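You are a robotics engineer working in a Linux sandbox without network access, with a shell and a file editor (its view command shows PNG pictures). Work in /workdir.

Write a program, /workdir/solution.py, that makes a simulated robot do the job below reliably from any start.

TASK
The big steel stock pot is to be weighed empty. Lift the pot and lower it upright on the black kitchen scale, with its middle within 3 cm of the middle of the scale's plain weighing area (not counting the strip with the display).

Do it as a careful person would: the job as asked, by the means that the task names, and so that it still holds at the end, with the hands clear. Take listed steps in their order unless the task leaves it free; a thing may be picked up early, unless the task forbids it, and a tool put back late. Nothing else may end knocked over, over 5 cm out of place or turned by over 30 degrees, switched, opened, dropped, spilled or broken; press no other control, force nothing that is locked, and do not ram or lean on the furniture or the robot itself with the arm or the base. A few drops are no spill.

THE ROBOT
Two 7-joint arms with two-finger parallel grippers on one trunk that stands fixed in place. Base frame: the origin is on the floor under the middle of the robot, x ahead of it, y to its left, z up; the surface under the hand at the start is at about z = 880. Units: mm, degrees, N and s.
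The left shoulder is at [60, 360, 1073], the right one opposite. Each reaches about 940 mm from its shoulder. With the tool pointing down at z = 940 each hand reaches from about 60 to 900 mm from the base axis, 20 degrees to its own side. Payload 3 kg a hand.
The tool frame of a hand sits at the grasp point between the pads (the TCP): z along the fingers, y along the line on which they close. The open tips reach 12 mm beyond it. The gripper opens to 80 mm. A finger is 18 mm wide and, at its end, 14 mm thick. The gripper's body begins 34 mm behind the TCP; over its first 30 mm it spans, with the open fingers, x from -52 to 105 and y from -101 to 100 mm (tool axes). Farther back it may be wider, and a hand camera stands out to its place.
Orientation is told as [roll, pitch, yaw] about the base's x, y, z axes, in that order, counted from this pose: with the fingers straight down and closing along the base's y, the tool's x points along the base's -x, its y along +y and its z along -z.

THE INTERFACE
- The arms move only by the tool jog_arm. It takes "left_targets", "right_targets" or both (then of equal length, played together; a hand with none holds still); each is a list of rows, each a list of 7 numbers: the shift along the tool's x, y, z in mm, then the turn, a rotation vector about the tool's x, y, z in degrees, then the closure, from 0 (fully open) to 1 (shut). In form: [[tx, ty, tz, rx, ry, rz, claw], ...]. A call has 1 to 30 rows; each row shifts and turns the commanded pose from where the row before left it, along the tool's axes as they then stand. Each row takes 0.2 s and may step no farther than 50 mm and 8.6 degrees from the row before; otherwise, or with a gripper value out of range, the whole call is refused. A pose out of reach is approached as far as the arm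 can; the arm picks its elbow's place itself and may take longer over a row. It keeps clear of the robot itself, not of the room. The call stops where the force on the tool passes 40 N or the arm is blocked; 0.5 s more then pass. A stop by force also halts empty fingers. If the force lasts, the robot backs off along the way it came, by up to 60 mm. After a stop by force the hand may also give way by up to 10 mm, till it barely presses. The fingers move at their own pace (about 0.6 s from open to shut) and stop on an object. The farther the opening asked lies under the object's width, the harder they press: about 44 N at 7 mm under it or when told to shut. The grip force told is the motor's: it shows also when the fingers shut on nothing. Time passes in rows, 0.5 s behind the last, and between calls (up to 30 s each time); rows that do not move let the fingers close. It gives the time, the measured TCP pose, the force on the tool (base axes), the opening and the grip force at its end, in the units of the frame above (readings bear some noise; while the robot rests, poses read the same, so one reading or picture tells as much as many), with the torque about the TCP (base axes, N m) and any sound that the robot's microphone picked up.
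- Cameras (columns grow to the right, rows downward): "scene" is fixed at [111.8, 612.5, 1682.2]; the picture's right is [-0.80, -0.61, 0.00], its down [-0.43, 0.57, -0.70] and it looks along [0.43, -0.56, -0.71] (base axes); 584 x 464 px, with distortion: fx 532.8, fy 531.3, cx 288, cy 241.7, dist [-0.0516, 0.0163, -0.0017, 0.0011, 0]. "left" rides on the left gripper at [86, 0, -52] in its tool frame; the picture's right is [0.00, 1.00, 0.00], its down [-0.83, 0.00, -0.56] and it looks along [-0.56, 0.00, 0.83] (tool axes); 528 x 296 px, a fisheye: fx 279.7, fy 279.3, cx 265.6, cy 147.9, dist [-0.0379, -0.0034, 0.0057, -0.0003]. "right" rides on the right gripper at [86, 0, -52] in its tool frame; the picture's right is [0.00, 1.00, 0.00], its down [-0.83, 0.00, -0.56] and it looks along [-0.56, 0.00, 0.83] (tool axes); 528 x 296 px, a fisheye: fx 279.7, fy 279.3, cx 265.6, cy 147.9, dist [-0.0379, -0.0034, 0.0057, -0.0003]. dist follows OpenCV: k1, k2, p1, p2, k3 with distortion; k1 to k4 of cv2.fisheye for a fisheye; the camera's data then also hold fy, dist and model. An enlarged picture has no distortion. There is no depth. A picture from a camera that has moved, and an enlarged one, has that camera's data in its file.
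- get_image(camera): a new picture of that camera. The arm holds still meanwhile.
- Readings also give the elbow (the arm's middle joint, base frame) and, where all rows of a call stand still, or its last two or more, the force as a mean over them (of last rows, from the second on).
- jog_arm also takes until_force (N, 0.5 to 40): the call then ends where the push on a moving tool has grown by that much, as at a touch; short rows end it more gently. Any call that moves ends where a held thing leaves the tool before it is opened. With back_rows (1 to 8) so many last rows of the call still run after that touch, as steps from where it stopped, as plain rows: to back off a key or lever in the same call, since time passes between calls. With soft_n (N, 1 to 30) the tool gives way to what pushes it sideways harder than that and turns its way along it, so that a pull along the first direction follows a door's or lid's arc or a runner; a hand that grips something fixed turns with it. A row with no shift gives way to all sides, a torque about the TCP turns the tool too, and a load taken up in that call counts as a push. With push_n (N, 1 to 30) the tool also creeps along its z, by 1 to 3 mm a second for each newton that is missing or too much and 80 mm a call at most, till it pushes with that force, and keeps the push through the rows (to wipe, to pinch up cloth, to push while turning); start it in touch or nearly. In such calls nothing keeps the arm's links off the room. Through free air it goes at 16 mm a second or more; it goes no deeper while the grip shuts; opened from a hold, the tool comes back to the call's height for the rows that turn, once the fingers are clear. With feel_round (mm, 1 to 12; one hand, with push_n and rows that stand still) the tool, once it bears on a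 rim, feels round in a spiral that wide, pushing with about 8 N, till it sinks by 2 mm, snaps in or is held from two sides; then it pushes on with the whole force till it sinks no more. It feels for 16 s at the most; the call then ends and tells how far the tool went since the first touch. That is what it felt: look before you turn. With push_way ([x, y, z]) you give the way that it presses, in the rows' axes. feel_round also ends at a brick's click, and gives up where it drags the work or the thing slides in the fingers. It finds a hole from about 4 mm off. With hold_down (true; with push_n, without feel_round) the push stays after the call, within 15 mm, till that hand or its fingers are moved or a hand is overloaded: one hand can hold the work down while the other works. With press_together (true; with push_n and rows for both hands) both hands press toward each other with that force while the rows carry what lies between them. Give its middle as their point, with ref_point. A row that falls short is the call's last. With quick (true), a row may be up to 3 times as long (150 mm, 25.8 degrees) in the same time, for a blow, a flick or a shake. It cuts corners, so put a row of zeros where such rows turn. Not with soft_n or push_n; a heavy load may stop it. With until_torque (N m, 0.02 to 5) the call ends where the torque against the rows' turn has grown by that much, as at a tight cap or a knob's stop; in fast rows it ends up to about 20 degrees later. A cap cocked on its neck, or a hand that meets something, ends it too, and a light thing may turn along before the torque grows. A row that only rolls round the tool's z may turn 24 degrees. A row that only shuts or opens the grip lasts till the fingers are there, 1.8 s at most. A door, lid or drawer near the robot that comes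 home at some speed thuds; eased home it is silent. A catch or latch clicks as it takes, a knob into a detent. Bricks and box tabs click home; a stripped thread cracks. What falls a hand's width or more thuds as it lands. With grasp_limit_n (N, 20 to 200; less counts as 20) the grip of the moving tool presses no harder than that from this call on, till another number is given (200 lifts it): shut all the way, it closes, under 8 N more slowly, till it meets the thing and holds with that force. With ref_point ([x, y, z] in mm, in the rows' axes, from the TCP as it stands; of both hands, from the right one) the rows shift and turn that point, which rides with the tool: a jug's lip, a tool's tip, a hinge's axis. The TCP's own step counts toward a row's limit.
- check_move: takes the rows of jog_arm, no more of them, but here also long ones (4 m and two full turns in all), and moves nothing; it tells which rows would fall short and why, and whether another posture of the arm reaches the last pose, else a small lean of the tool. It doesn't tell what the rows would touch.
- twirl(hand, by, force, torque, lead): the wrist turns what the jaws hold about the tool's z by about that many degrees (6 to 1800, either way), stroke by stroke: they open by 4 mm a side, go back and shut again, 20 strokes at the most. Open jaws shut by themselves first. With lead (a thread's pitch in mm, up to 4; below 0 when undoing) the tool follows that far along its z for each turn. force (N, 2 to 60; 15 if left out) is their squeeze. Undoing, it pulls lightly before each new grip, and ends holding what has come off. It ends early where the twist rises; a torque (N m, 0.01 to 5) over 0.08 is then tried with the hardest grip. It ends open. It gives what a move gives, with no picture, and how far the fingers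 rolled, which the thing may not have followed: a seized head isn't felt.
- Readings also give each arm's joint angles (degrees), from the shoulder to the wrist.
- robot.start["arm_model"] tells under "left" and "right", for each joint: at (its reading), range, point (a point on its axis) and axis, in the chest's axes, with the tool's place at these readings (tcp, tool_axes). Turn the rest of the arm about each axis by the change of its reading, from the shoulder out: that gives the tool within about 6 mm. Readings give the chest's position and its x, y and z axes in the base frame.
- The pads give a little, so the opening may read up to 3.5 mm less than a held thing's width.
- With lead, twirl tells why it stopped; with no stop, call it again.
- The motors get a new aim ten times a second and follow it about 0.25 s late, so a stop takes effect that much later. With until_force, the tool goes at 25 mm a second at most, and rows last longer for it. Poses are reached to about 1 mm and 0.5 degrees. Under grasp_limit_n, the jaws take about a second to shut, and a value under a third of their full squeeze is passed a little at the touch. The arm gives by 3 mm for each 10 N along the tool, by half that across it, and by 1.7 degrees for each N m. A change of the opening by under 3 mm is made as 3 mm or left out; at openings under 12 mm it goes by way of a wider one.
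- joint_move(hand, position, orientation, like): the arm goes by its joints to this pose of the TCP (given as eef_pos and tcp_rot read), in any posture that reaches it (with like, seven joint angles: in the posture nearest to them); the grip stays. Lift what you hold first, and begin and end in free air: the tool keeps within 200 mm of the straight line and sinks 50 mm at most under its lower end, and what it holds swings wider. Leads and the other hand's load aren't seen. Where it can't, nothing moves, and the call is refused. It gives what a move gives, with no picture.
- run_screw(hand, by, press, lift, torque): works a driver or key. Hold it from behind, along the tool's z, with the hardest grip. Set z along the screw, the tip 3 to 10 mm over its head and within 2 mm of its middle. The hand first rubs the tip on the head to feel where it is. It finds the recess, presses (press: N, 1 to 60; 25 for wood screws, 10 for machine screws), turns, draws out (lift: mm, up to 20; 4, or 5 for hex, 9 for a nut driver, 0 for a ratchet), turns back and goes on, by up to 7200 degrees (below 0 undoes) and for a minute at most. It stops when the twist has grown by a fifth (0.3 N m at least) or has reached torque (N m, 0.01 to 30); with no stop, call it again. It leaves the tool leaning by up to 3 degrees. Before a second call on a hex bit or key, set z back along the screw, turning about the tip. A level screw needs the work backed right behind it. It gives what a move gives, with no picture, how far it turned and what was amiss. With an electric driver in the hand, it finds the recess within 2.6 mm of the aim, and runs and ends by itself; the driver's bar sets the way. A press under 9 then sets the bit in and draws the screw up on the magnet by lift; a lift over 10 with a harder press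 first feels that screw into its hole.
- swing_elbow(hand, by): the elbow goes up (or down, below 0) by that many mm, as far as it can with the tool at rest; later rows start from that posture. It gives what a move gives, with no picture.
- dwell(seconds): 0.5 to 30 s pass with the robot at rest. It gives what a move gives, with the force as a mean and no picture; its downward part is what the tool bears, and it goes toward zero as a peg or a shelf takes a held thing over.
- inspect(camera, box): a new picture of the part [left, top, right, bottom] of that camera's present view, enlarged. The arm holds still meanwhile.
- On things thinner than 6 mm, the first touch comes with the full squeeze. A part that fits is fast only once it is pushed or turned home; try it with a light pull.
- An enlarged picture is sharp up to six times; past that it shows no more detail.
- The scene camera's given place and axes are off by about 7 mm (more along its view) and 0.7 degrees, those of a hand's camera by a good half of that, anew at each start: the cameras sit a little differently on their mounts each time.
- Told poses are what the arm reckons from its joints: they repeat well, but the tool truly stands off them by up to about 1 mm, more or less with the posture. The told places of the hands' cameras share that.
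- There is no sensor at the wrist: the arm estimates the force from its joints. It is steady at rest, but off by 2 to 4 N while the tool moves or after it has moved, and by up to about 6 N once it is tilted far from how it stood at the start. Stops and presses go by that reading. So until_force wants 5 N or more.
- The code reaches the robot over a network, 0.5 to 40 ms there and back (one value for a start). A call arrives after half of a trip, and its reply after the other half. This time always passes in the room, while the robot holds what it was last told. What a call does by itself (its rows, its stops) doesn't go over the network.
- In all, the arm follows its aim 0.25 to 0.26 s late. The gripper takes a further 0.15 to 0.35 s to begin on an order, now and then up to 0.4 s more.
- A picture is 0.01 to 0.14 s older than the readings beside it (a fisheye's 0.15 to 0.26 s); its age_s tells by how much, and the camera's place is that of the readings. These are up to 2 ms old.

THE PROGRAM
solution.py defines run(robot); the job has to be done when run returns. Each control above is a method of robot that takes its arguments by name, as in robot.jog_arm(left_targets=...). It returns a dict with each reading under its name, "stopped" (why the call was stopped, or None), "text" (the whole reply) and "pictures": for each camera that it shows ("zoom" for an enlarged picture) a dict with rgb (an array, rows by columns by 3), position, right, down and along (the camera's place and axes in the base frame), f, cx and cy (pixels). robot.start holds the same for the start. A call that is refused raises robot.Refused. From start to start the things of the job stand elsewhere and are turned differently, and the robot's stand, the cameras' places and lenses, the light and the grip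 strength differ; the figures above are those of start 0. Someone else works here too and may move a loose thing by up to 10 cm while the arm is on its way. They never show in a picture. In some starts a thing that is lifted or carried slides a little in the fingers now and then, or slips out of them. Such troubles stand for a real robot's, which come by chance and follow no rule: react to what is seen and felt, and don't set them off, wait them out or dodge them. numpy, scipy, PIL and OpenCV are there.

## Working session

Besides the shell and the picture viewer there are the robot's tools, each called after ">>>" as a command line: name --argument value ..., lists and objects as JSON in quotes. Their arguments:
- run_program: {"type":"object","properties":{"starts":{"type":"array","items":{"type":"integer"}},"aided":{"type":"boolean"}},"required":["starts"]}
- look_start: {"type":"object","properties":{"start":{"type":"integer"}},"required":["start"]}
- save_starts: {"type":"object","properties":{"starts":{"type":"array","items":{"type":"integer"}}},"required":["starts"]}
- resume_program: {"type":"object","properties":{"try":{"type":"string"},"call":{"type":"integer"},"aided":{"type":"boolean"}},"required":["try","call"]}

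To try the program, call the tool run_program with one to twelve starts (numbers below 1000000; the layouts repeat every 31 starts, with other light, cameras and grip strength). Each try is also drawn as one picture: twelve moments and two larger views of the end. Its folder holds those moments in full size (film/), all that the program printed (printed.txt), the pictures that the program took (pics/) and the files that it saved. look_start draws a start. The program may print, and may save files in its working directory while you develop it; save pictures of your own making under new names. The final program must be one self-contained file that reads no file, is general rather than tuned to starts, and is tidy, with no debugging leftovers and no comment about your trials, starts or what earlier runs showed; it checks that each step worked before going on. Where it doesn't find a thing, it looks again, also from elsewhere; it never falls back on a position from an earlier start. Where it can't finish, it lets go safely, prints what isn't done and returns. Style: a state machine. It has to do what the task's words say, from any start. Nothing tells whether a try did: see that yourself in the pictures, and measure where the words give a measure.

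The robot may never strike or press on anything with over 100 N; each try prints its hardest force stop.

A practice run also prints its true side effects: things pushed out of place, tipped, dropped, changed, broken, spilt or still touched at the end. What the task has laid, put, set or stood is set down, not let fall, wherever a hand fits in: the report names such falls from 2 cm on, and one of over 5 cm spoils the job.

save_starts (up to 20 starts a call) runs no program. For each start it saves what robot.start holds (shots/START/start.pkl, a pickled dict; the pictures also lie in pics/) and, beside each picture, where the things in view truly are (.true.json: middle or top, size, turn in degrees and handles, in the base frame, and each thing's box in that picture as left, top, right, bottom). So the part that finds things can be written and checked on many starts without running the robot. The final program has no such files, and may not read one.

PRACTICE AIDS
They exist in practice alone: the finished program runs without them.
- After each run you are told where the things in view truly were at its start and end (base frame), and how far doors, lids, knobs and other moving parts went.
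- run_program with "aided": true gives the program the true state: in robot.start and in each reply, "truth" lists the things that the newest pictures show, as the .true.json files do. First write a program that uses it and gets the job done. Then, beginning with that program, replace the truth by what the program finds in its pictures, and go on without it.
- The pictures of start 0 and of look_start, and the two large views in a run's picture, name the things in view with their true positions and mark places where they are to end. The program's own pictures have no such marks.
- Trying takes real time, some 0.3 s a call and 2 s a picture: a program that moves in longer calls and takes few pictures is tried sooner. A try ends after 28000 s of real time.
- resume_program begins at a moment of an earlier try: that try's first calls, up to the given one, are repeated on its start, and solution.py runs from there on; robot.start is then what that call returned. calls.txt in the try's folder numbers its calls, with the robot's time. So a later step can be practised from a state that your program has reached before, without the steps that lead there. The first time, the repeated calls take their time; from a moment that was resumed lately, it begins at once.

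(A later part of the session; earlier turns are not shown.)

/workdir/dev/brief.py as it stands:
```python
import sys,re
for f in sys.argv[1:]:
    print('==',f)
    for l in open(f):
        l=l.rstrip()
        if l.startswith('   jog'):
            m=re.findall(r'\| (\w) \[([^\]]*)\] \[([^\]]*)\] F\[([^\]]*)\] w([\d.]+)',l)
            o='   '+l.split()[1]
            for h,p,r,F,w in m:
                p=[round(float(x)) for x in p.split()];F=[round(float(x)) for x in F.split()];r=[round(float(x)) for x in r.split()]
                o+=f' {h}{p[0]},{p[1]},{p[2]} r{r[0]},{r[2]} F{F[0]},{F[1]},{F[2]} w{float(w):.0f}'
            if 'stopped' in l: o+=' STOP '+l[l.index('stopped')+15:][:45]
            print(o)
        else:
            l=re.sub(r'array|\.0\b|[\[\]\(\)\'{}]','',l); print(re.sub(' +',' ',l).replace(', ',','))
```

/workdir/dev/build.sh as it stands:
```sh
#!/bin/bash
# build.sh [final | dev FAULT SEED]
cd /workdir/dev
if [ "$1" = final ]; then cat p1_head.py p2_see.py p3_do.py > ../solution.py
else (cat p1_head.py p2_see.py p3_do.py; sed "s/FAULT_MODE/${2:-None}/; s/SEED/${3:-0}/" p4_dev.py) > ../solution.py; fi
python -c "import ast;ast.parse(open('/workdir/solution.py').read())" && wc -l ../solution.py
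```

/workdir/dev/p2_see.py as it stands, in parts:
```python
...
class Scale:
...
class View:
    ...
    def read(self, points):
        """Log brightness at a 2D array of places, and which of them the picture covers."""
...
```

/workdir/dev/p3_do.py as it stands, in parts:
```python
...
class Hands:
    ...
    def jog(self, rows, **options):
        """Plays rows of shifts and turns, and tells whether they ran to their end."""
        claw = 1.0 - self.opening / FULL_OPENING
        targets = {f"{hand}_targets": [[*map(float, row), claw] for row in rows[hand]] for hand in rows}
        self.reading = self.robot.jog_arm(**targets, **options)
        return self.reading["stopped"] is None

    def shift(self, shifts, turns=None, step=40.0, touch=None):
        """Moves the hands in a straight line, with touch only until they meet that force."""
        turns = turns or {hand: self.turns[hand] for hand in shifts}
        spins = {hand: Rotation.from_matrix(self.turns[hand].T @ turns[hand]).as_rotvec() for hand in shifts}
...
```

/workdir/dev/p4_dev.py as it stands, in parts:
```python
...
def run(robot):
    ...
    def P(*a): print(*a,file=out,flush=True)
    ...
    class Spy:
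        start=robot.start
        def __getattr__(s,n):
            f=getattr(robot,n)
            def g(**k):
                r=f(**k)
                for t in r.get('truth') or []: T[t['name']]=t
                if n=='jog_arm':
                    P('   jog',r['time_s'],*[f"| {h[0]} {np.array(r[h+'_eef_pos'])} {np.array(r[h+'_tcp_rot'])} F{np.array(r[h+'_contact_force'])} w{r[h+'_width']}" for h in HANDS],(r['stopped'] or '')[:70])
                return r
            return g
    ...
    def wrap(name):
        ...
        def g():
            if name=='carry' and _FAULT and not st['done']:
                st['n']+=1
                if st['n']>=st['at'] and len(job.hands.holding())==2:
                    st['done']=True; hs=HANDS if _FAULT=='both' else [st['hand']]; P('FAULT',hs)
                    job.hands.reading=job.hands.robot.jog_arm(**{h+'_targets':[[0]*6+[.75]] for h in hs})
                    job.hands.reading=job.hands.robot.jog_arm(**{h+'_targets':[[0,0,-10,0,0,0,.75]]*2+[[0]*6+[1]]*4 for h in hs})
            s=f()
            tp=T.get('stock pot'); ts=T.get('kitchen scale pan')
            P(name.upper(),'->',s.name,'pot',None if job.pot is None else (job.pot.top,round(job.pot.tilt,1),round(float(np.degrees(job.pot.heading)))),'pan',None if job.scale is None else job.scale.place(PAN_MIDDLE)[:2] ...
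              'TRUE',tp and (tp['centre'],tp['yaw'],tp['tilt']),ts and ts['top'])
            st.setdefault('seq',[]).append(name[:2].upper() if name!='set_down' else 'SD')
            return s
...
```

```bash
cd /workdir && for s in 31 33 35 38 42; do python dev/brief.py runs/006_start$s/log.txt | grep -v '^CARRY -> CARRY' | awk '/^   /{ if ($0 ~ /STOP/ || $0 ~ /F-?[0-9]+,-?[0-9]+,[0-9][0-9]/ || $0 ~ /F-?[0-9][0-9]/ || $0 ~ /F-?[0-9]+,-?[0-9][0-9]/) print; next} {print}' | cut -c1-170; done
```

```text
== runs/006_start31/log.txt
SURVEY -> INSPECT pot 390.4,201.1,1066.4,0,0 pan 597.7 -101.8 left,right d TRUE 389,203,976,-90,0 598,-103,898
INSPECT -> APPROACH pot 392.2,200.9,1071. ,0,2 pan 597.1 -99.1 left,right d TRUE 389,203,976,-90,0 598,-103,898
APPROACH -> GRIP pot 389.8,201.4,1071. ,0,2 pan 597.1 -99.1 left,right d TRUE 389,203,976,-90,0 598,-103,898
GRIP -> LIFT pot 389.8,201.4,1071. ,0,2 pan 597.1 -99.1 left,right d l: 24,r: 24.2 TRUE 389,202,976,-90,0 598,-103,898
LIFT -> CARRY pot 389.8,201.4,1117. ,0,2 pan 597.1 -99.1 left,right d l: 24,r: 24.2 TRUE 389,202,1021,-90,0 598,-103,898
FAULT left
CARRY -> SET_DOWN pot 467.9,93.8,1117. ,0,0 pan 597.6 -99.5 left,right d l: 24,r: 24.2 TRUE 474,77,996,-93,12 598,-103,898
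   34.0 l424,209,1153 r0,2 F0,0,0 w0 r473,-22,1067 r-1,2 F0,2,-7 w5 STOP 7 (right hand): the force on the tool changed
SET_DOWN -> LET_GO pot 467.9,93.8,1117. ,0,0 pan 597.6 -99.5 left,right d l: -32,r: 24.2 TRUE 475,87,985,-93,5 598,-103,898
LET_GO -> INSPECT pot 467.9,93.8,1117. ,0,0 pan 597.6 -99.5 left,right d l: -32,r: 24.2 TRUE 475,87,985,-93,5 598,-103,898
INSPECT -> APPROACH pot 476.1,93.9,1080.3,5,-3 pan 597.2 -99.7 left,right d l: -32,r: 24.2 TRUE 475,87,985,-93,5 598,-103,898
APPROACH -> GRIP pot 475.2,93.5,1080.3,5,-3 pan 597.2 -99.7 left,right d l: -32,r: 24.2 TRUE 475,87,985,-93,5 598,-103,898
GRIP -> LIFT pot 475.2,93.5,1080.3,5,-3 pan 597.2 -99.7 left,right d l: 23.7,r: 23.7 TRUE 475,85,985,-94,5 598,-103,898
LIFT -> CARRY pot 477.6,77.2,1117. ,0,-3 pan 597.2 -99.7 left,right d l: 23.7,r: 23.7 TRUE 476,76,1021,-94,0 598,-103,898
CARRY -> SET_DOWN pot 604.2,-96.5,1117. ,0,0 pan 597.2 -100.2 left,right d l: 22.2,r: 21.7 TRUE 604,-97,1021,-93,0 598,-103,898
   71.6 l611,19,1066 r0,-3 F-1,0,-7 w4 r598,-211,1067 r0,-3 F0,2,-6 w4 STOP 8 (right hand): the force on the tool changed
SET_DOWN -> LET_GO pot 604.2,-96.5,1117. ,0,0 pan 597.2 -100.2 left,right d l: 22.2,r: 21.7 TRUE 603,-96,994,-94,0 598,-103,898
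LET_GO -> INSPECT pot 604.2,-96.5,1117. ,0,0 pan 597.2 -100.2 left,right d l: 22.2,r: 21.7 TRUE 603,-96,994,-94,0 598,-103,898
INSPECT -> DONE pot 605.5,-98.9,1089. ,0,0 pan 597.5 -104.5 left,right d l: 22.2,r: 21.7 TRUE 603,-96,994,-94,0 598,-103,898
== runs/006_start33/log.txt
SURVEY -> INSPECT pot 572.2,180.5,1069.6,0.3,0 pan 596.3 -96.4 left,right d TRUE 573,183,976,-90,0 598,-94,898
INSPECT -> APPROACH pot 574. ,181.4,1071. ,0,-1 pan 599.8 -95.9 left,right d TRUE 573,183,976,-90,0 598,-94,898
APPROACH -> GRIP pot 574.4,181.2,1071. ,0,-1 pan 599.8 -95.9 left,right d TRUE 573,183,976,-90,0 598,-94,898
GRIP -> LIFT pot 574.4,181.2,1071. ,0,-1 pan 599.8 -95.9 left,right d l: 24.3,r: 24.2 TRUE 573,182,976,-90,0 598,-94,898
LIFT -> CARRY pot 574.4,181.2,1117. ,0,-1 pan 599.8 -95.9 left,right d l: 24.3,r: 24.2 TRUE 577,187,1011,-88,4 598,-94,898
CARRY -> SET_DOWN pot 575. ,181.3,1117. ,0,0 pan 601. -95.8 left,right d l: 25.3,r: 5.7 TRUE 577,187,1011,-88,4 598,-94,898
SET_DOWN -> LET_GO pot 575. ,181.3,1117. ,0,0 pan 601. -95.8 left,right d l: 25.3,r: 5.7 TRUE 577,182,976,-88,0 598,-94,898
LET_GO -> INSPECT pot 575. ,181.3,1117. ,0,0 pan 601. -95.8 left,right d l: 25.3,r: 5.7 TRUE 578,182,976,-88,0 598,-94,898
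INSPECT -> APPROACH pot 578.8,180.5,1071. ,0,2 pan 598.9 -95.4 left,right d l: 25.3,r: 5.7 TRUE 578,182,976,-88,0 598,-94,898
APPROACH -> GRIP pot 579.1,180.4,1071. ,0,2 pan 598.9 -95.4 left,right d l: 25.3,r: 5.7 TRUE 578,182,976,-88,0 598,-94,898
GRIP -> LIFT pot 579.1,180.4,1071. ,0,2 pan 598.9 -95.4 left,right d l: 24.2,r: 23.2 TRUE 578,181,976,-88,0 598,-94,898
LIFT -> CARRY pot 579.1,180.4,1117. ,0,2 pan 598.9 -95.4 left,right d l: 24.2,r: 23.2 TRUE 577,180,1021,-88,0 598,-94,898
FAULT left
CARRY -> SET_DOWN pot 603.6,-57.2,1117. ,0,0 pan 600.4 -95.3 left,right d l: 23.7,r: 23.2 TRUE 605,-69,1004,-89,8 598,-94,898
   70.4 l560,58,1152 r0,2 F1,0,-1 w0 r608,-173,1067 r0,2 F1,1,-8 w4 STOP 8 (right hand): the force on the tool changed
SET_DOWN -> LET_GO pot 603.6,-57.2,1117. ,0,0 pan 600.4 -95.3 left,right d l: -32,r: 23.2 TRUE 604,-58,994,-88,0 598,-94,898
LET_GO -> INSPECT pot 603.6,-57.2,1117. ,0,0 pan 600.4 -95.3 left,right d l: -32,r: 23.2 TRUE 604,-58,994,-88,0 598,-94,898
INSPECT -> APPROACH pot 605.3,-60.8,1089. ,0,1 pan 597.5 -96.8 left,right d l: -32,r: 23.2 TRUE 604,-58,994,-88,0 598,-94,898
APPROACH -> GRIP pot 604.7,-60.6,1089. ,0,1 pan 597.5 -96.8 left,right d l: -32,r: 23.2 TRUE 604,-58,994,-88,0 598,-94,898
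GRIP -> LIFT pot 604.7,-60.6,1089. ,0,1 pan 597.5 -96.8 left,right d l: 24.1,r: 23.6 TRUE 605,-61,994,-88,0 598,-94,898
LIFT -> CARRY pot 604.7,-60.6,1117. ,0,1 pan 597.5 -96.8 left,right d l: 24.1,r: 23.6 TRUE 604,-67,1012,-88,3 598,-94,898
CARRY -> SET_DOWN pot 604.3,-92.6,1117. ,0,0 pan 597.5 -96.8 left,right d l: 9.1,r: 10.6 TRUE 605,-90,1018,-87,1 598,-94,898
   100.6 l601,23,1082 r-1,1 F-1,-1,-6 w6 r608,-209,1080 r1,0 F2,-1,-4 w6 STOP 7 (right hand): the force on the tool changed
SET_DOWN -> LET_GO pot 604.3,-92.6,1117. ,0,0 pan 597.5 -96.8 left,right d l: 9.1,r: 10.6 TRUE 606,-93,994,-87,0 598,-94,898
LET_GO -> INSPECT pot 604.3,-92.6,1117. ,0,0 pan 597.5 -96.8 left,right d l: 9.1,r: 10.6 TRUE 606,-93,994,-87,0 598,-94,898
INSPECT -> DONE pot 607.2,-95.6,1089. ,0,0 pan 597.6 -97. left,right d l: 9.1,r: 10.6 TRUE 606,-93,994,-87,0 598,-94,898
== runs/006_start35/log.txt
SURVEY -> INSPECT pot 395.5,277.4,1068.3,1.1,0 pan 643.1 -4.2 left,right d TRUE 395,279,976,-90,0 648,-6,898
INSPECT -> APPROACH pot 395.7,277.5,1071. ,0,-4 pan 641.9 -1.1 left,right d TRUE 395,279,976,-90,0 648,-6,898
APPROACH -> GRIP pot 394.7,278. ,1071. ,0,-4 pan 641.9 -1.1 left,right d TRUE 395,279,976,-90,0 648,-6,898
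GRIP -> LIFT pot 394.7,278. ,1071. ,0,-4 pan 641.9 -1.1 left,right d l: 24.7,r: 24.6 TRUE 395,278,976,-90,0 648,-6,898
LIFT -> CARRY pot 394.7,278. ,1117. ,0,-4 pan 641.9 -1.1 left,right d l: 24.7,r: 24.6 TRUE 402,285,1008,-86,4 648,-6,898
CARRY -> SET_DOWN pot 394.8,278.6,1117. ,0,0 pan 641.9 -1.1 left,right d l: 26.2,r: 10.6 TRUE 402,285,1008,-86,4 648,-6,898
   23.0 l402,395,1064 r2,-4 F-4,-1,-14 w4 r389,163,1068 r1,-5 F1,-2,1 w8 STOP 8 (right hand): the force on the tool changed
SET_DOWN -> LET_GO pot 394.8,278.6,1117. ,0,0 pan 641.9 -1.1 left,right d l: 26.2,r: 10.6 TRUE 402,279,976,-86,0 648,-6,898
LET_GO -> INSPECT pot 394.8,278.6,1117. ,0,0 pan 641.9 -1.1 left,right d l: 26.2,r: 10.6 TRUE 402,280,976,-86,0 648,-6,898
INSPECT -> APPROACH pot 402.3,278.6,1071. ,0,1 pan 640.8 -0.5 left,right d l: 26.2,r: 10.6 TRUE 402,280,976,-86,0 648,-6,898
APPROACH -> GRIP pot 400.5,279. ,1071. ,0,1 pan 640.8 -0.5 left,right d l: 26.2,r: 10.6 TRUE 402,280,976,-86,0 648,-6,898
GRIP -> LIFT pot 400.5,279. ,1071. ,0,1 pan 640.8 -0.5 left,right d l: 23.7,r: 23.8 TRUE 402,279,976,-86,0 648,-6,898
LIFT -> CARRY pot 400.5,279. ,1117. ,0,1 pan 640.8 -0.5 left,right d l: 23.7,r: 23.8 TRUE 402,278,1018,-86,0 648,-6,898
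FAULT left
CARRY -> SET_DOWN pot 423.1,254.1,1117. ,0,0 pan 643.3 0.2 left,right d l: 23.7,r: 22.3 TRUE 415,235,996,-81,12 648,-6,898
   65.8 l381,369,1153 r0,1 F-1,-1,1 w0 r426,140,1049 r0,1 F0,0,-5 w4 STOP 10 (right hand): the force on the tool change
SET_DOWN -> LET_GO pot 423.1,254.1,1117. ,0,0 pan 643.3 0.2 left,right d l: -32,r: 22.3 TRUE 414,254,976,-81,0 648,-6,898
LET_GO -> INSPECT pot 423.1,254.1,1117. ,0,0 pan 643.3 0.2 left,right d l: -32,r: 22.3 TRUE 414,254,976,-81,0 648,-6,898
INSPECT -> APPROACH pot 414.6,252.6,1071. ,0,6 pan 641.6 -0.7 left,right d l: -32,r: 22.3 TRUE 414,254,976,-81,0 648,-6,898
APPROACH -> GRIP pot 413.4,252.6,1071. ,0,6 pan 641.6 -0.7 left,right d l: -32,r: 22.3 TRUE 414,254,976,-81,0 648,-6,898
GRIP -> LIFT pot 413.4,252.6,1071. ,0,6 pan 641.6 -0.7 left,right d l: 24,r: 23.5 TRUE 414,253,976,-81,0 648,-6,898
LIFT -> CARRY pot 413.4,252.6,1117. ,0,6 pan 641.6 -0.7 left,right d l: 24,r: 23.5 TRUE 413,252,1016,-80,0 648,-6,898
CARRY -> SET_DOWN pot 650.7,2.8,1117. ,0,0 pan 643.4 -2. left,right d l: 25.5,r: 13 TRUE 653,4,1022,-79,1 648,-6,898
   109.5 l637,117,1067 r0,5 F-3,-3,-9 w4 r664,-111,1076 r0,5 F2,0,1 w4 STOP 9 (left hand): the force on the tool changed 
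SET_DOWN -> LET_GO pot 650.7,2.8,1117. ,0,0 pan 643.4 -2. left,right d l: 25.5,r: 13 TRUE 654,3,994,-79,0 648,-6,898
LET_GO -> INSPECT pot 650.7,2.8,1117. ,0,0 pan 643.4 -2. left,right d l: 25.5,r: 13 TRUE 654,3,994,-79,0 648,-6,898
INSPECT -> DONE pot 654.2,1.5,1089. ,0,0 pan 644.9 -7.5 left,right d l: 25.5,r: 13 TRUE 654,3,994,-79,0 648,-6,898
== runs/006_start38/log.txt
SURVEY -> INSPECT pot 540.4,197.3,1066.3,0.5,0 pan 591.9 -59.9 left,right d TRUE 543,200,976,-90,0 598,-57,898
INSPECT -> APPROACH pot 541.4,197.7,1071. ,0,-2 pan 595. -58.8 left,right d TRUE 543,200,976,-90,0 598,-57,898
APPROACH -> INSPECT pot 541.4,197.7,1071. ,0,-2 pan 595. -58.8 left,right d TRUE 477,274,976,-90,0 598,-57,898
INSPECT -> APPROACH pot 475.3,271.1,1071. ,0,-1 pan 593.5 -58. left,right d TRUE 477,274,976,-90,0 598,-57,898
APPROACH -> GRIP pot 475.4,271.8,1071. ,0,-1 pan 593.5 -58. left,right d TRUE 477,274,976,-90,0 598,-57,898
GRIP -> LIFT pot 475.4,271.8,1071. ,0,-1 pan 593.5 -58. left,right d l: 23.5,r: 23.4 TRUE 477,272,976,-90,0 598,-57,898
LIFT -> CARRY pot 475.4,271.8,1117. ,0,-1 pan 593.5 -58. left,right d l: 23.5,r: 23.4 TRUE 477,272,1021,-90,0 598,-57,898
CARRY -> SET_DOWN pot 501.2,207.3,1117. ,0,0 pan 594.6 -56.7 left,right d l: 21,r: 7.4 TRUE 501,211,1011,-90,2 598,-57,898
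SET_DOWN -> LET_GO pot 501.2,207.3,1117. ,0,0 pan 594.6 -56.7 left,right d l: 21,r: 7.4 TRUE 501,208,976,-90,0 598,-57,898
LET_GO -> INSPECT pot 501.2,207.3,1117. ,0,0 pan 594.6 -56.7 left,right d l: 21,r: 7.4 TRUE 501,209,976,-90,0 598,-57,898
INSPECT -> APPROACH pot 499.4,206.4,1071. ,0,-1 pan 593.3 -58.3 left,right d l: 21,r: 7.4 TRUE 501,209,976,-90,0 598,-57,898
APPROACH -> GRIP pot 500.1,206.7,1071. ,0,-1 pan 593.3 -58.3 left,right d l: 21,r: 7.4 TRUE 501,209,976,-90,0 598,-57,898
GRIP -> LIFT pot 500.1,206.7,1071. ,0,-1 pan 593.3 -58.3 left,right d l: 24.1,r: 24 TRUE 501,207,976,-90,0 598,-57,898
LIFT -> CARRY pot 500.1,206.7,1117. ,0,-1 pan 593.3 -58.3 left,right d l: 24.1,r: 24 TRUE 502,206,1022,-90,0 598,-57,898
FAULT left
CARRY -> SET_DOWN pot 525.7,141.4,1117. ,0,0 pan 594.7 -57.5 left,right d l: 24.1,r: 24.5 TRUE 523,123,996,-88,12 598,-57,898
   71.7 l488,257,1153 r0,-1 F1,-1,2 w0 r524,26,1067 r-1,-1 F-1,2,-7 w5 STOP 8 (right hand): the force on the tool changed
SET_DOWN -> LET_GO pot 525.7,141.4,1117. ,0,0 pan 594.7 -57.5 left,right d l: -32,r: 24.5 TRUE 523,134,985,-88,5 598,-57,898
LET_GO -> INSPECT pot 525.7,141.4,1117. ,0,0 pan 594.7 -57.5 left,right d l: -32,r: 24.5 TRUE 523,134,985,-88,5 598,-57,898
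INSPECT -> APPROACH pot 521.4,139.9,1080.6,5.2,0 pan 593.4 -58.8 left,right d l: -32,r: 24.5 TRUE 523,134,985,-88,5 598,-57,898
APPROACH -> GRIP pot 521.7,140.7,1080.6,5.2,0 pan 593.4 -58.8 left,right d l: -32,r: 24.5 TRUE 523,134,985,-88,5 598,-57,898
GRIP -> LIFT pot 521.7,140.7,1080.6,5.2,0 pan 593.4 -58.8 left,right d l: 24.6,r: 23.6 TRUE 523,132,985,-88,5 598,-57,898
LIFT -> CARRY pot 521.8,123.5,1117. ,0,0 pan 593.4 -58.8 left,right d l: 24.6,r: 23.6 TRUE 523,123,1020,-88,0 598,-57,898
CARRY -> SET_DOWN pot 602. ,-54.1,1117. ,0,0 pan 595. -58.1 left,right d l: 23.1,r: 20.6 TRUE 603,-54,1019,-88,0 598,-57,898
   107.0 l602,60,1067 r0,0 F0,-3,-6 w4 r603,-170,1068 r0,-1 F2,2,-6 w4 STOP 8 (right hand): the force on the tool changed
SET_DOWN -> LET_GO pot 602. ,-54.1,1117. ,0,0 pan 595. -58.1 left,right d l: 23.1,r: 20.6 TRUE 603,-55,994,-88,0 598,-57,898
LET_GO -> INSPECT pot 602. ,-54.1,1117. ,0,0 pan 595. -58.1 left,right d l: 23.1,r: 20.6 TRUE 604,-54,994,-88,0 598,-57,898
INSPECT -> DONE pot 602.2,-57. ,1089. ,0,0 pan 593.2 -60.4 left,right d l: 23.1,r: 20.6 TRUE 604,-54,994,-88,0 598,-57,898
== runs/006_start42/log.txt
SURVEY -> INSPECT pot 539.1,203.5,1062.9,0.4,0 pan 589.9 -81.7 left,right d TRUE 540,207,976,-90,0 598,-82,898
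INSPECT -> APPROACH pot 541. ,204.9,1071. ,0,0 pan 594.5 -78.6 left,right d TRUE 540,207,976,-90,0 598,-82,898
APPROACH -> GRIP pot 539.8,205.1,1071. ,0,0 pan 594.5 -78.6 left,right d TRUE 540,207,976,-90,0 598,-82,898
GRIP -> LIFT pot 539.8,205.1,1071. ,0,0 pan 594.5 -78.6 left,right d l: 23.6,r: 24.3 TRUE 540,206,976,-90,0 598,-82,898
LIFT -> CARRY pot 539.8,205.1,1117. ,0,0 pan 594.5 -78.6 left,right d l: 23.6,r: 24.3 TRUE 540,205,1021,-90,0 598,-82,898
FAULT right
CARRY -> SET_DOWN pot 581.5,18.9,1117. ,0,0 pan 596.3 -78.2 left,right d l: 25.1,r: 24.8 TRUE 580,29,1006,-91,7 598,-82,898
   37.8 l582,134,1066 r0,0 F0,0,-5 w4 r542,-96,1153 r0,0 F0,1,2 w0 STOP 8 (left hand): the force on the tool changed 
SET_DOWN -> LET_GO pot 581.5,18.9,1117. ,0,0 pan 596.3 -78.2 left,right d l: 25.1,r: -32 TRUE 582,20,993,-90,0 598,-82,898
LET_GO -> INSPECT pot 581.5,18.9,1117. ,0,0 pan 596.3 -78.2 left,right d l: 25.1,r: -32 TRUE 582,35,990,-90,8 598,-82,898
INSPECT -> APPROACH pot 583.8,46.8,1085.4,8.1,-2 pan 594.9 -81.3 left,right d l: 25.1,r: -32 TRUE 582,35,990,-90,8 598,-82,898
APPROACH -> GRIP pot 580.7,47.2,1085.4,8.1,-2 pan 594.9 -81.3 left,right d l: 25.1,r: -32 TRUE 582,35,990,-90,8 598,-82,898
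GRIP -> LIFT pot 580.7,47.2,1085.4,8.1,-2 pan 594.9 -81.3 left,right d l: 24,r: 24.6 TRUE 582,34,990,-90,8 598,-82,898
LIFT -> CARRY pot 581.1,20.2,1117. ,0,-2 pan 594.9 -81.3 left,right d l: 24,r: 24.6 TRUE 582,20,1019,-90,0 598,-82,898
CARRY -> SET_DOWN pot 601.9,-77.4,1117. ,0,0 pan 594.9 -81.3 left,right d l: 24,r: 25.6 TRUE 603,-77,1021,-90,0 598,-82,898
   68.3 l606,38,1066 r0,-3 F-4,0,-6 w4 r599,-192,1066 r0,-3 F3,0,-6 w4 STOP 8 (left hand): the force on the tool changed 
SET_DOWN -> LET_GO pot 601.9,-77.4,1117. ,0,0 pan 594.9 -81.3 left,right d l: 24,r: 25.6 TRUE 603,-77,994,-90,0 598,-82,898
LET_GO -> INSPECT pot 601.9,-77.4,1117. ,0,0 pan 594.9 -81.3 left,right d l: 24,r: 25.6 TRUE 604,-77,994,-90,0 598,-82,898
INSPECT -> DONE pot 603. ,-79.4,1089. ,0,0 pan 593.7 -83.2 left,right d l: 24,r: 25.6 TRUE 604,-77,994,-90,0 598,-82,898
```

```bash
cd /workdir && ls shots | sort -n | tr '\n' ' '; echo; cat dev/tab.py; python dev/tab.py | head -60; cat shots/0/*scene*.true.json 2>/dev/null | head -80 || ls shots/0
```

```text
0 1 2 3 4 5 6 7 8 9 10 11 12 13 14 15 16 17 18 19 
import pickle,json,glob,numpy as np
for i in range(31):
    try: d=pickle.load(open(f'shots/{i}/start.pkl','rb'))
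    except: continue
    T={}
    for c in ('scene','left','right'):
        for t in json.load(open(f'shots/{i}/pics/000_{c}.true.json'))['things']: T[t['name']]=t
    p=T['stock pot'];s=T['kitchen scale'];n=T['kitchen scale pan']
    print(i,'pot',p['centre'],p['size'],p['yaw'],p['foot_top_z'],'| sc',s['centre'],s['size'],s['yaw'],'pan',n['top'],n['size'])
    print('    L',d['left_eef_pos'],d['left_tcp_rot'],'R',d['right_eef_pos'],d['right_tcp_rot'],'chest',d['chest position'],'cam',d['pictures']['scene']['position'],d['pictures']['scene']['f'],d['pictures']['left']['f'],d['pictures']['left']['rgb'].shape, d['pictures']['scene']['rgb'].shape)
    print('    ',{k:v['centre'] for k,v in T.items() if k in('beaker','highball glass','coffee cup','food tub')}, len(T))
print(T.keys())
0 pot [389.0, 203.0, 976.0] [308.0, 243.0, 191.0] -90.0 [880.0, 1071.0] | sc [580.0, -103.0, 889.0] [170.0, 220.0, 18.0] -90.0 pan [598.0, -103.0, 898.0] [146.0, 140.0]
    L [527.0, 291.4, 1157.4] [0.0, 0.0, 0.0] R [495.6, -164.0, 1193.0] [0.0, 0.0, -0.1] chest [-0.2, -0.0, 1073.1] cam [ 111.8  612.5 1682.2] 532.8 279.7 (296, 528, 3) (464, 584, 3)
     {'beaker': [750.0, -223.0, 935.0], 'coffee cup': [818.0, 289.0, 913.0], 'highball glass': [780.0, -353.0, 952.0], 'food tub': [850.0, 250.0, 1470.0]} 14
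1 pot [483.0, 205.0, 976.0] [308.0, 243.0, 191.0] -90.0 [880.0, 1071.0] | sc [580.0, -86.0, 889.0] [170.0, 220.0, 18.0] -90.0 pan [598.0, -86.0, 898.0] [146.0, 140.0]
    L [498.8, 252.4, 1150.0] [0.0, 0.0, 0.0] R [470.4, -117.9, 1230.3] [0.1, 0.0, 0.0] chest [-0.0, 0.1, 1073.0] cam [ 551.5 -171.8 1840.1] 539.2 279.7 (296, 528, 3) (464, 584, 3)
     {'coffee cup': [818.0, 307.0, 913.0], 'beaker': [750.0, -206.0, 935.0]} 11
2 pot [573.0, 183.0, 976.0] [308.0, 243.0, 191.0] -90.0 [880.0, 1071.0] | sc [580.0, -94.0, 889.0] [170.0, 220.0, 18.0] -90.0 pan [598.0, -94.0, 898.0] [146.0, 140.0]
    L [532.4, 260.6, 1146.1] [0.3, -0.1, -0.1] R [527.5, -139.5, 1152.9] [0.0, 0.0, 0.0] chest [-0.0, -0.1, 1073.0] cam [ 680.7 -158.3 1799.4] 536.1 279.7 (296, 528, 3) (464, 584, 3)
     {'beaker': [750.0, -214.0, 935.0], 'coffee cup': [818.0, 299.0, 913.0], 'highball glass': [780.0, -344.0, 952.0]} 16
3 pot [491.0, 161.0, 976.0] [308.0, 243.0, 191.0] -90.0 [880.0, 1071.0] | sc [580.0, -95.0, 889.0] [170.0, 220.0, 18.0] -90.0 pan [598.0, -95.0, 898.0] [146.0, 140.0]
    L [566.8, 248.9, 1154.2] [0.0, 0.1, 0.0] R [557.2, -182.8, 1171.1] [-0.2, -0.1, 0.0] chest [-0.0, -0.0, 1072.9] cam [ 509.9   30.2 1871.6] 608.6 279.7 (296, 528, 3) (464, 584, 3)
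     {'beaker': [750.0, -215.0, 935.0], 'highball glass': [780.0, -345.0, 952.0], 'coffee cup': [818.0, 297.0, 913.0]} 16
4 pot [395.0, 279.0, 976.0] [308.0, 243.0, 191.0] -90.0 [880.0, 1071.0] | sc [630.0, -6.0, 889.0] [170.0, 220.0, 18.0] -90.0 pan [648.0, -6.0, 898.0] [146.0, 140.0]
    L [436.8, 357.2, 1141.2] [0.1, 0.1, -0.1] R [520.4, -121.2, 1170.3] [0.0, 0.0, 0.0] chest [0.1, -0.0, 1072.9] cam [ 630.7  824.3 1555.5] 608.6 279.7 (296, 528, 3) (464, 584, 3)
     {'beaker': [800.0, -126.0, 935.0], 'highball glass': [830.0, -256.0, 952.0]} 12
5 pot [440.0, 240.0, 976.0] [308.0, 243.0, 191.0] -90.0 [880.0, 1071.0] | sc [580.0, -30.0, 889.0] [170.0, 220.0, 18.0] -90.0 pan [598.0, -30.0, 898.0] [146.0, 140.0]
    L [495.1, 391.0, 1151.7] [0.0, 0.0, 0.0] R [472.5, -111.0, 1229.2] [0.0, 0.0, -0.1] chest [0.0, 0.1, 1073.0] cam [ 245.7 -487.2 1570.1] 608.6 279.7 (296, 528, 3) (464, 584, 3)
     {'beaker': [750.0, -150.0, 935.0], 'coffee cup': [818.0, 362.0, 913.0]} 12
6 pot [466.0, 251.0, 976.0] [308.0, 243.0, 191.0] -90.0 [880.0, 1071.0] | sc [580.0, -49.0, 889.0] [170.0, 220.0, 18.0] -90.0 pan [598.0, -49.0, 898.0] [146.0, 140.0]
    L [562.8, 368.5, 1190.7] [0.0, 0.0, 0.0] R [592.0, -160.4, 1182.0] [0.0, 0.0, 0.0] chest [-0.0, -0.2, 1072.9] cam [ 359.2  137.  1882.6] 538.5 279.7 (296, 528, 3) (464, 584, 3)
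     {'beaker': [750.0, -169.0, 935.0], 'highball glass': [780.0, -299.0, 952.0], 'coffee cup': [818.0, 343.0, 913.0]} 16
7 pot [543.0, 200.0, 976.0] [308.0, 243.0, 191.0] -90.0 [880.0, 1071.0] | sc [580.0, -57.0, 889.0] [170.0, 220.0, 18.0] -90.0 pan [598.0, -57.0, 898.0] [146.0, 140.0]
    L [496.8, 285.9, 1143.0] [0.1, 0.0, -0.1] R [563.3, -146.3, 1164.7] [0.0, 0.0, 0.0] chest [-0.1, 0.1, 1073.1] cam [ 547.   -27.  1845.4] 567.1 279.7 (296, 528, 3) (464, 584, 3)
     {'beaker': [750.0, -177.0, 935.0], 'highball glass': [780.0, -307.0, 952.0], 'coffee cup': [818.0, 335.0, 913.0]} 16
8 pot [446.0, 194.0, 976.0] [308.0, 243.0, 191.0] -90.0 [880.0, 1071.0] | sc [580.0, -90.0, 889.0] [170.0, 220.0, 18.0] -90.0 pan [598.0, -90.0, 898.0] [146.0, 140.0]
    L [433.2, 281.5, 1219.5] [0.0, 0.0, 0.0] R [635.1, -224.3, 1217.6] [0.0, 0.0, -0.1] chest [0.0, -0.0, 1073.0] cam [ 523.6 -108.1 1870. ] 500.3 279.7 (296, 528, 3) (464, 584, 3)
     {'beaker': [750.0, -210.0, 935.0], 'highball glass': [780.0, -340.0, 952.0]} 16
9 pot [532.0, 266.0, 976.0] [308.0, 243.0, 191.0] -90.0 [880.0, 1071.0] | sc [580.0, -30.0, 889.0] [170.0, 220.0, 18.0] -90.0 pan [598.0, -30.0, 898.0] [146.0, 140.0]
    L [529.1, 350.3, 1150.0] [0.1, 0.0, 0.2] R [523.2, -63.3, 1175.7] [0.0, 0.0, 0.0] chest [-0.0, -0.1, 1072.8] cam [ 724.3  -27.8 1818.8] 608.6 279.7 (296, 528, 3) (464, 584, 3)
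     {'beaker': [750.0, -150.0, 935.0], 'coffee cup': [818.0, 363.0, 913.0], 'highball glass': [780.0, -280.0, 952.0]} 16
10 pot [469.0, 241.0, 976.0] [308.0, 243.0, 191.0] -90.0 [880.0, 1071.0] | sc [580.0, -37.0, 889.0] [170.0, 220.0, 18.0] -90.0 pan [598.0, -37.0, 898.0] [146.0, 140.0]
    L [527.9, 334.6, 1125.3] [0.1, 0.0, -0.1] R [547.3, -101.5, 1219.3] [0.0, 0.1, 0.0] chest [0.2, -0.2, 1072.9] cam [ 630.2  -68.8 1842.3] 497.6 279.7 (296, 528, 3) (464, 584, 3)
     {'beaker': [750.0, -157.0, 935.0], 'coffee cup': [818.0, 355.0, 913.0], 'highball glass': [780.0, -287.0, 952.0], 'food tub': [850.0, 110.0, 1470.0]} 16
11 pot [540.0, 207.0, 976.0] [308.0, 243.0, 191.0] -90.0 [880.0, 1071.0] | sc [580.0, -82.0, 889.0] [170.0, 220.0, 18.0] -90.0 pan [598.0, -82.0, 898.0] [146.0, 140.0]
    L [595.0, 274.4, 1215.0] [0.0, -0.1, 0.0] R [582.3, -236.7, 1174.0] [0.0, 0.0, 0.0] chest [0.2, 0.0, 1073.0] cam [ 301.2  -51.1 1819.5] 608.6 279.7 (296, 528, 3) (464, 584, 3)
     {'beaker': [750.0, -202.0, 935.0], 'highball glass': [780.0, -332.0, 952.0], 'coffee cup': [818.0, 310.0, 913.0]} 16
12 pot [628.0, 245.0, 976.0] [308.0, 243.0, 191.0] -90.0 [880.0, 1071.0] | sc [630.0, -7.0, 889.0] [170.0, 220.0, 18.0] -90.0 pan [648.0, -7.0, 898.0] [146.0, 140.0]
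    L [514.3, 299.7, 1148.0] [0.0, -0.1, 0.0] R [609.1, -141.6, 1168.9] [0.0, 0.0, 0.0] chest [-0.0, 0.1, 1072.8] cam [ 764.2  125.4 1797.6] 608.6 279.7 (296, 528, 3) (464, 584, 3)
     {'beaker': [800.0, -127.0, 935.0], 'highball glass': [830.0, -257.0, 952.0]} 16
13 pot [522.0, 136.0, 976.0] [308.0, 243.0, 191.0] -90.0 [880.0, 1071.0] | sc [580.0, -147.0, 889.0] [170.0, 220.0, 18.0] -90.0 pan [598.0, -147.0, 898.0] [146.0, 140.0]
    L [581.2, 176.7, 1192.0] [0.0, 0.0, 0.0] R [510.8, -174.6, 1169.3] [0.0, 0.0, 0.1] chest [0.1, -0.1, 1073.1] cam [ 500.5 -238.3 1831.4] 552.8 279.7 (296, 528, 3) (464, 584, 3)
     {'beaker': [750.0, -267.0, 935.0], 'coffee cup': [818.0, 245.0, 913.0], 'highball glass': [780.0, -397.0, 952.0]} 16
14 pot [473.0, 252.0, 976.0] [308.0, 243.0, 191.0] -90.0 [880.0, 1071.0] | sc [580.0, -51.0, 889.0] [170.0, 220.0, 18.0] -90.0 pan [598.0, -51.0, 898.0] [146.0, 140.0]
    L [535.5, 348.5, 1189.3] [0.0, 0.0, 0.0] R [533.6, -155.9, 1177.9] [0.0, 0.0, 0.0] chest [0.1, 0.1, 1073.0] cam [ 264.8  -37.7 1850.6] 608.6 279.7 (296, 528, 3) (464, 584, 3)
     {'beaker': [750.0, -171.0, 935.0], 'highball glass': [780.0, -301.0, 952.0], 'coffee cup': [818.0, 342.0, 913.0]} 15
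15 pot [524.0, 277.0, 976.0] [308.0, 243.0, 191.0] -90.0 [880.0, 1071.0] | sc [580.0, 6.0, 889.0] [170.0, 220.0, 18.0] -90.0 pan [598.0, 6.0, 898.0] [146.0, 140.0]
    L [473.8, 429.0, 1227.1] [-0.1, 0.1, 0.1] R [635.9, -130.2, 1154.5] [0.0, 0.0, 0.0] chest [-0.0, -0.1, 1073.1] cam [ 419.1  110.  1848.8] 546.9 279.7 (296, 528, 3) (464, 584, 3)
     {'beaker': [750.0, -114.0, 935.0], 'highball glass': [780.0, -244.0, 952.0]} 16
16 pot [393.0, 220.0, 976.0] [308.0, 243.0, 191.0] -90.0 [880.0, 1071.0] | sc [580.0, -53.0, 889.0] [170.0, 220.0, 18.0] -90.0 pan [598.0, -53.0, 898.0] [146.0, 140.0]
    L [524.7, 301.0, 1153.2] [0.0, 0.0, 0.0] R [557.1, -121.4, 1220.4] [0.0, 0.0, 0.0] chest [-0.0, -0.1, 1073.0] cam [ 121.9  574.3 1723.8] 524.5 279.7 (296, 528, 3) (464, 584, 3)
     {'beaker': [750.0, -173.0, 935.0], 'coffee cup': [818.0, 339.0, 913.0], 'highball glass': [780.0, -303.0, 952.0]} 16
17 pot [381.0, 213.0, 976.0] [308.0, 243.0, 191.0] -90.0 [880.0, 1071.0] | sc [580.0, -59.0, 889.0] [170.0, 220.0, 18.0] -90.0 pan [598.0, -59.0, 898.0] [146.0, 140.0]
    L [443.6, 277.5, 1142.3] [0.1, 0.0, 0.0] R [559.9, -140.3, 1200.6] [0.0, 0.0, 0.0] chest [0.0, 0.0, 1073.0] cam [  61.2  144.2 1842.5] 553.1 279.7 (296, 528, 3) (464, 584, 3)
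     {'beaker': [750.0, -179.0, 935.0], 'highball glass': [780.0, -309.0, 952.0]} 15
18 pot [492.0, 198.0, 976.0] [308.0, 243.0, 191.0] -90.0 [880.0, 1071.0] | sc [630.0, -99.0, 889.0] [170.0, 220.0, 18.0] -90.0 pan [648.0, -99.0, 898.0] [146.0, 140.0]
    L [458.0, 275.5, 1190.3] [-0.1, -0.1, 0.1] R [582.5, -181.3, 1218.4] [0.0, 0.0, 0.0] chest [0.1, -0.1, 1073.0] cam [ 609.   239.3 1879.6] 608.6 279.7 (296, 528, 3) (464, 584, 3)
     {'beaker': [800.0, -219.0, 935.0], 'highball glass': [830.0, -349.0, 952.0]} 13
19 pot [384.0, 216.0, 976.0] [308.0, 243.0, 191.0] -90.0 [880.0, 1071.0] | sc [580.0, -83.0, 889.0] [170.0, 220.0, 18.0] -90.0 pan [598.0, -83.0, 898.0] [146.0, 140.0]
    L [557.1, 340.9, 1227.5] [0.0, 0.0, 0.0] R [588.2, -107.6, 1130.4] [0.0, 0.0, 0.0] chest [0.1, 0.2, 1073.1] cam [ 320.7  703.2 1677.4] 608.6 279.7 (296, 528, 3) (464, 584, 3)
     {'beaker': [750.0, -203.0, 935.0], 'highball glass': [780.0, -333.0, 952.0], 'coffee cup': [818.0, 309.0, 913.0]} 16
```

View /workdir/start0/pics/000_scene.png

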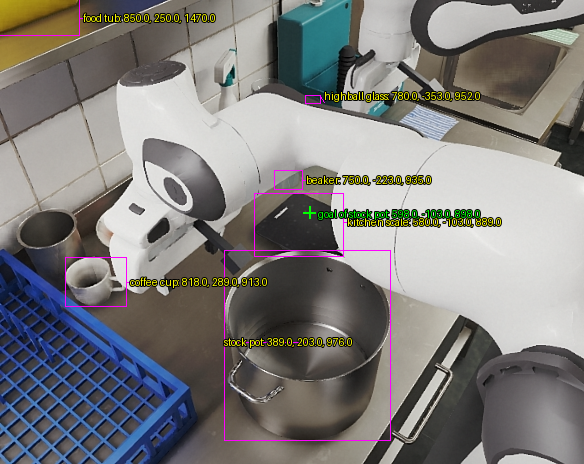

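```bash
cd /workdir && python - <<'E'
p='dev/p3_do.py'; s=open(p).read()
old='''        self.reading = self.robot.jog_arm(**targets, **options)
        return self.reading["stopped"] is None
'''
new='''        try:
            self.reading = self.robot.jog_arm(**targets, **options)
        except self.robot.Refused:
            return False
        return self.reading["stopped"] is None
'''
assert old in s; open(p,'w').write(s.replace(old,new))
p='dev/p4_dev.py'; s=open(p).read()
s=s.replace('''        start=robot.start
''','''        start=robot.start
        Refused=robot.Refused
''')
s=s.replace('''            if name=='carry' and _FAULT and not st['done']:''','''            if name=='carry' and _FAULT=='scale' and not st['done']:
                st['n']+=1
                if st['n']>=st['at']-2:
                    st['done']=True; a=rng.uniform(np.radians(100),np.radians(260)); d=rng.uniform(50,100)*np.array([np.cos(a),np.sin(a),0]); P('FAULT scale',d); print('fake',d)
                    job.scale=Scale(job.scale.top+d,job.scale.yaw); job.fixes={h:Scale(f_.top+d,f_.yaw) for h,f_ in job.fixes.items()}
            if name=='carry' and _FAULT and not st['done'] and _FAULT!='scale':''')
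open(p,'w').write(s)
E
dev/build.sh dev "'both'" 3
```

```text
753 ../solution.py
```

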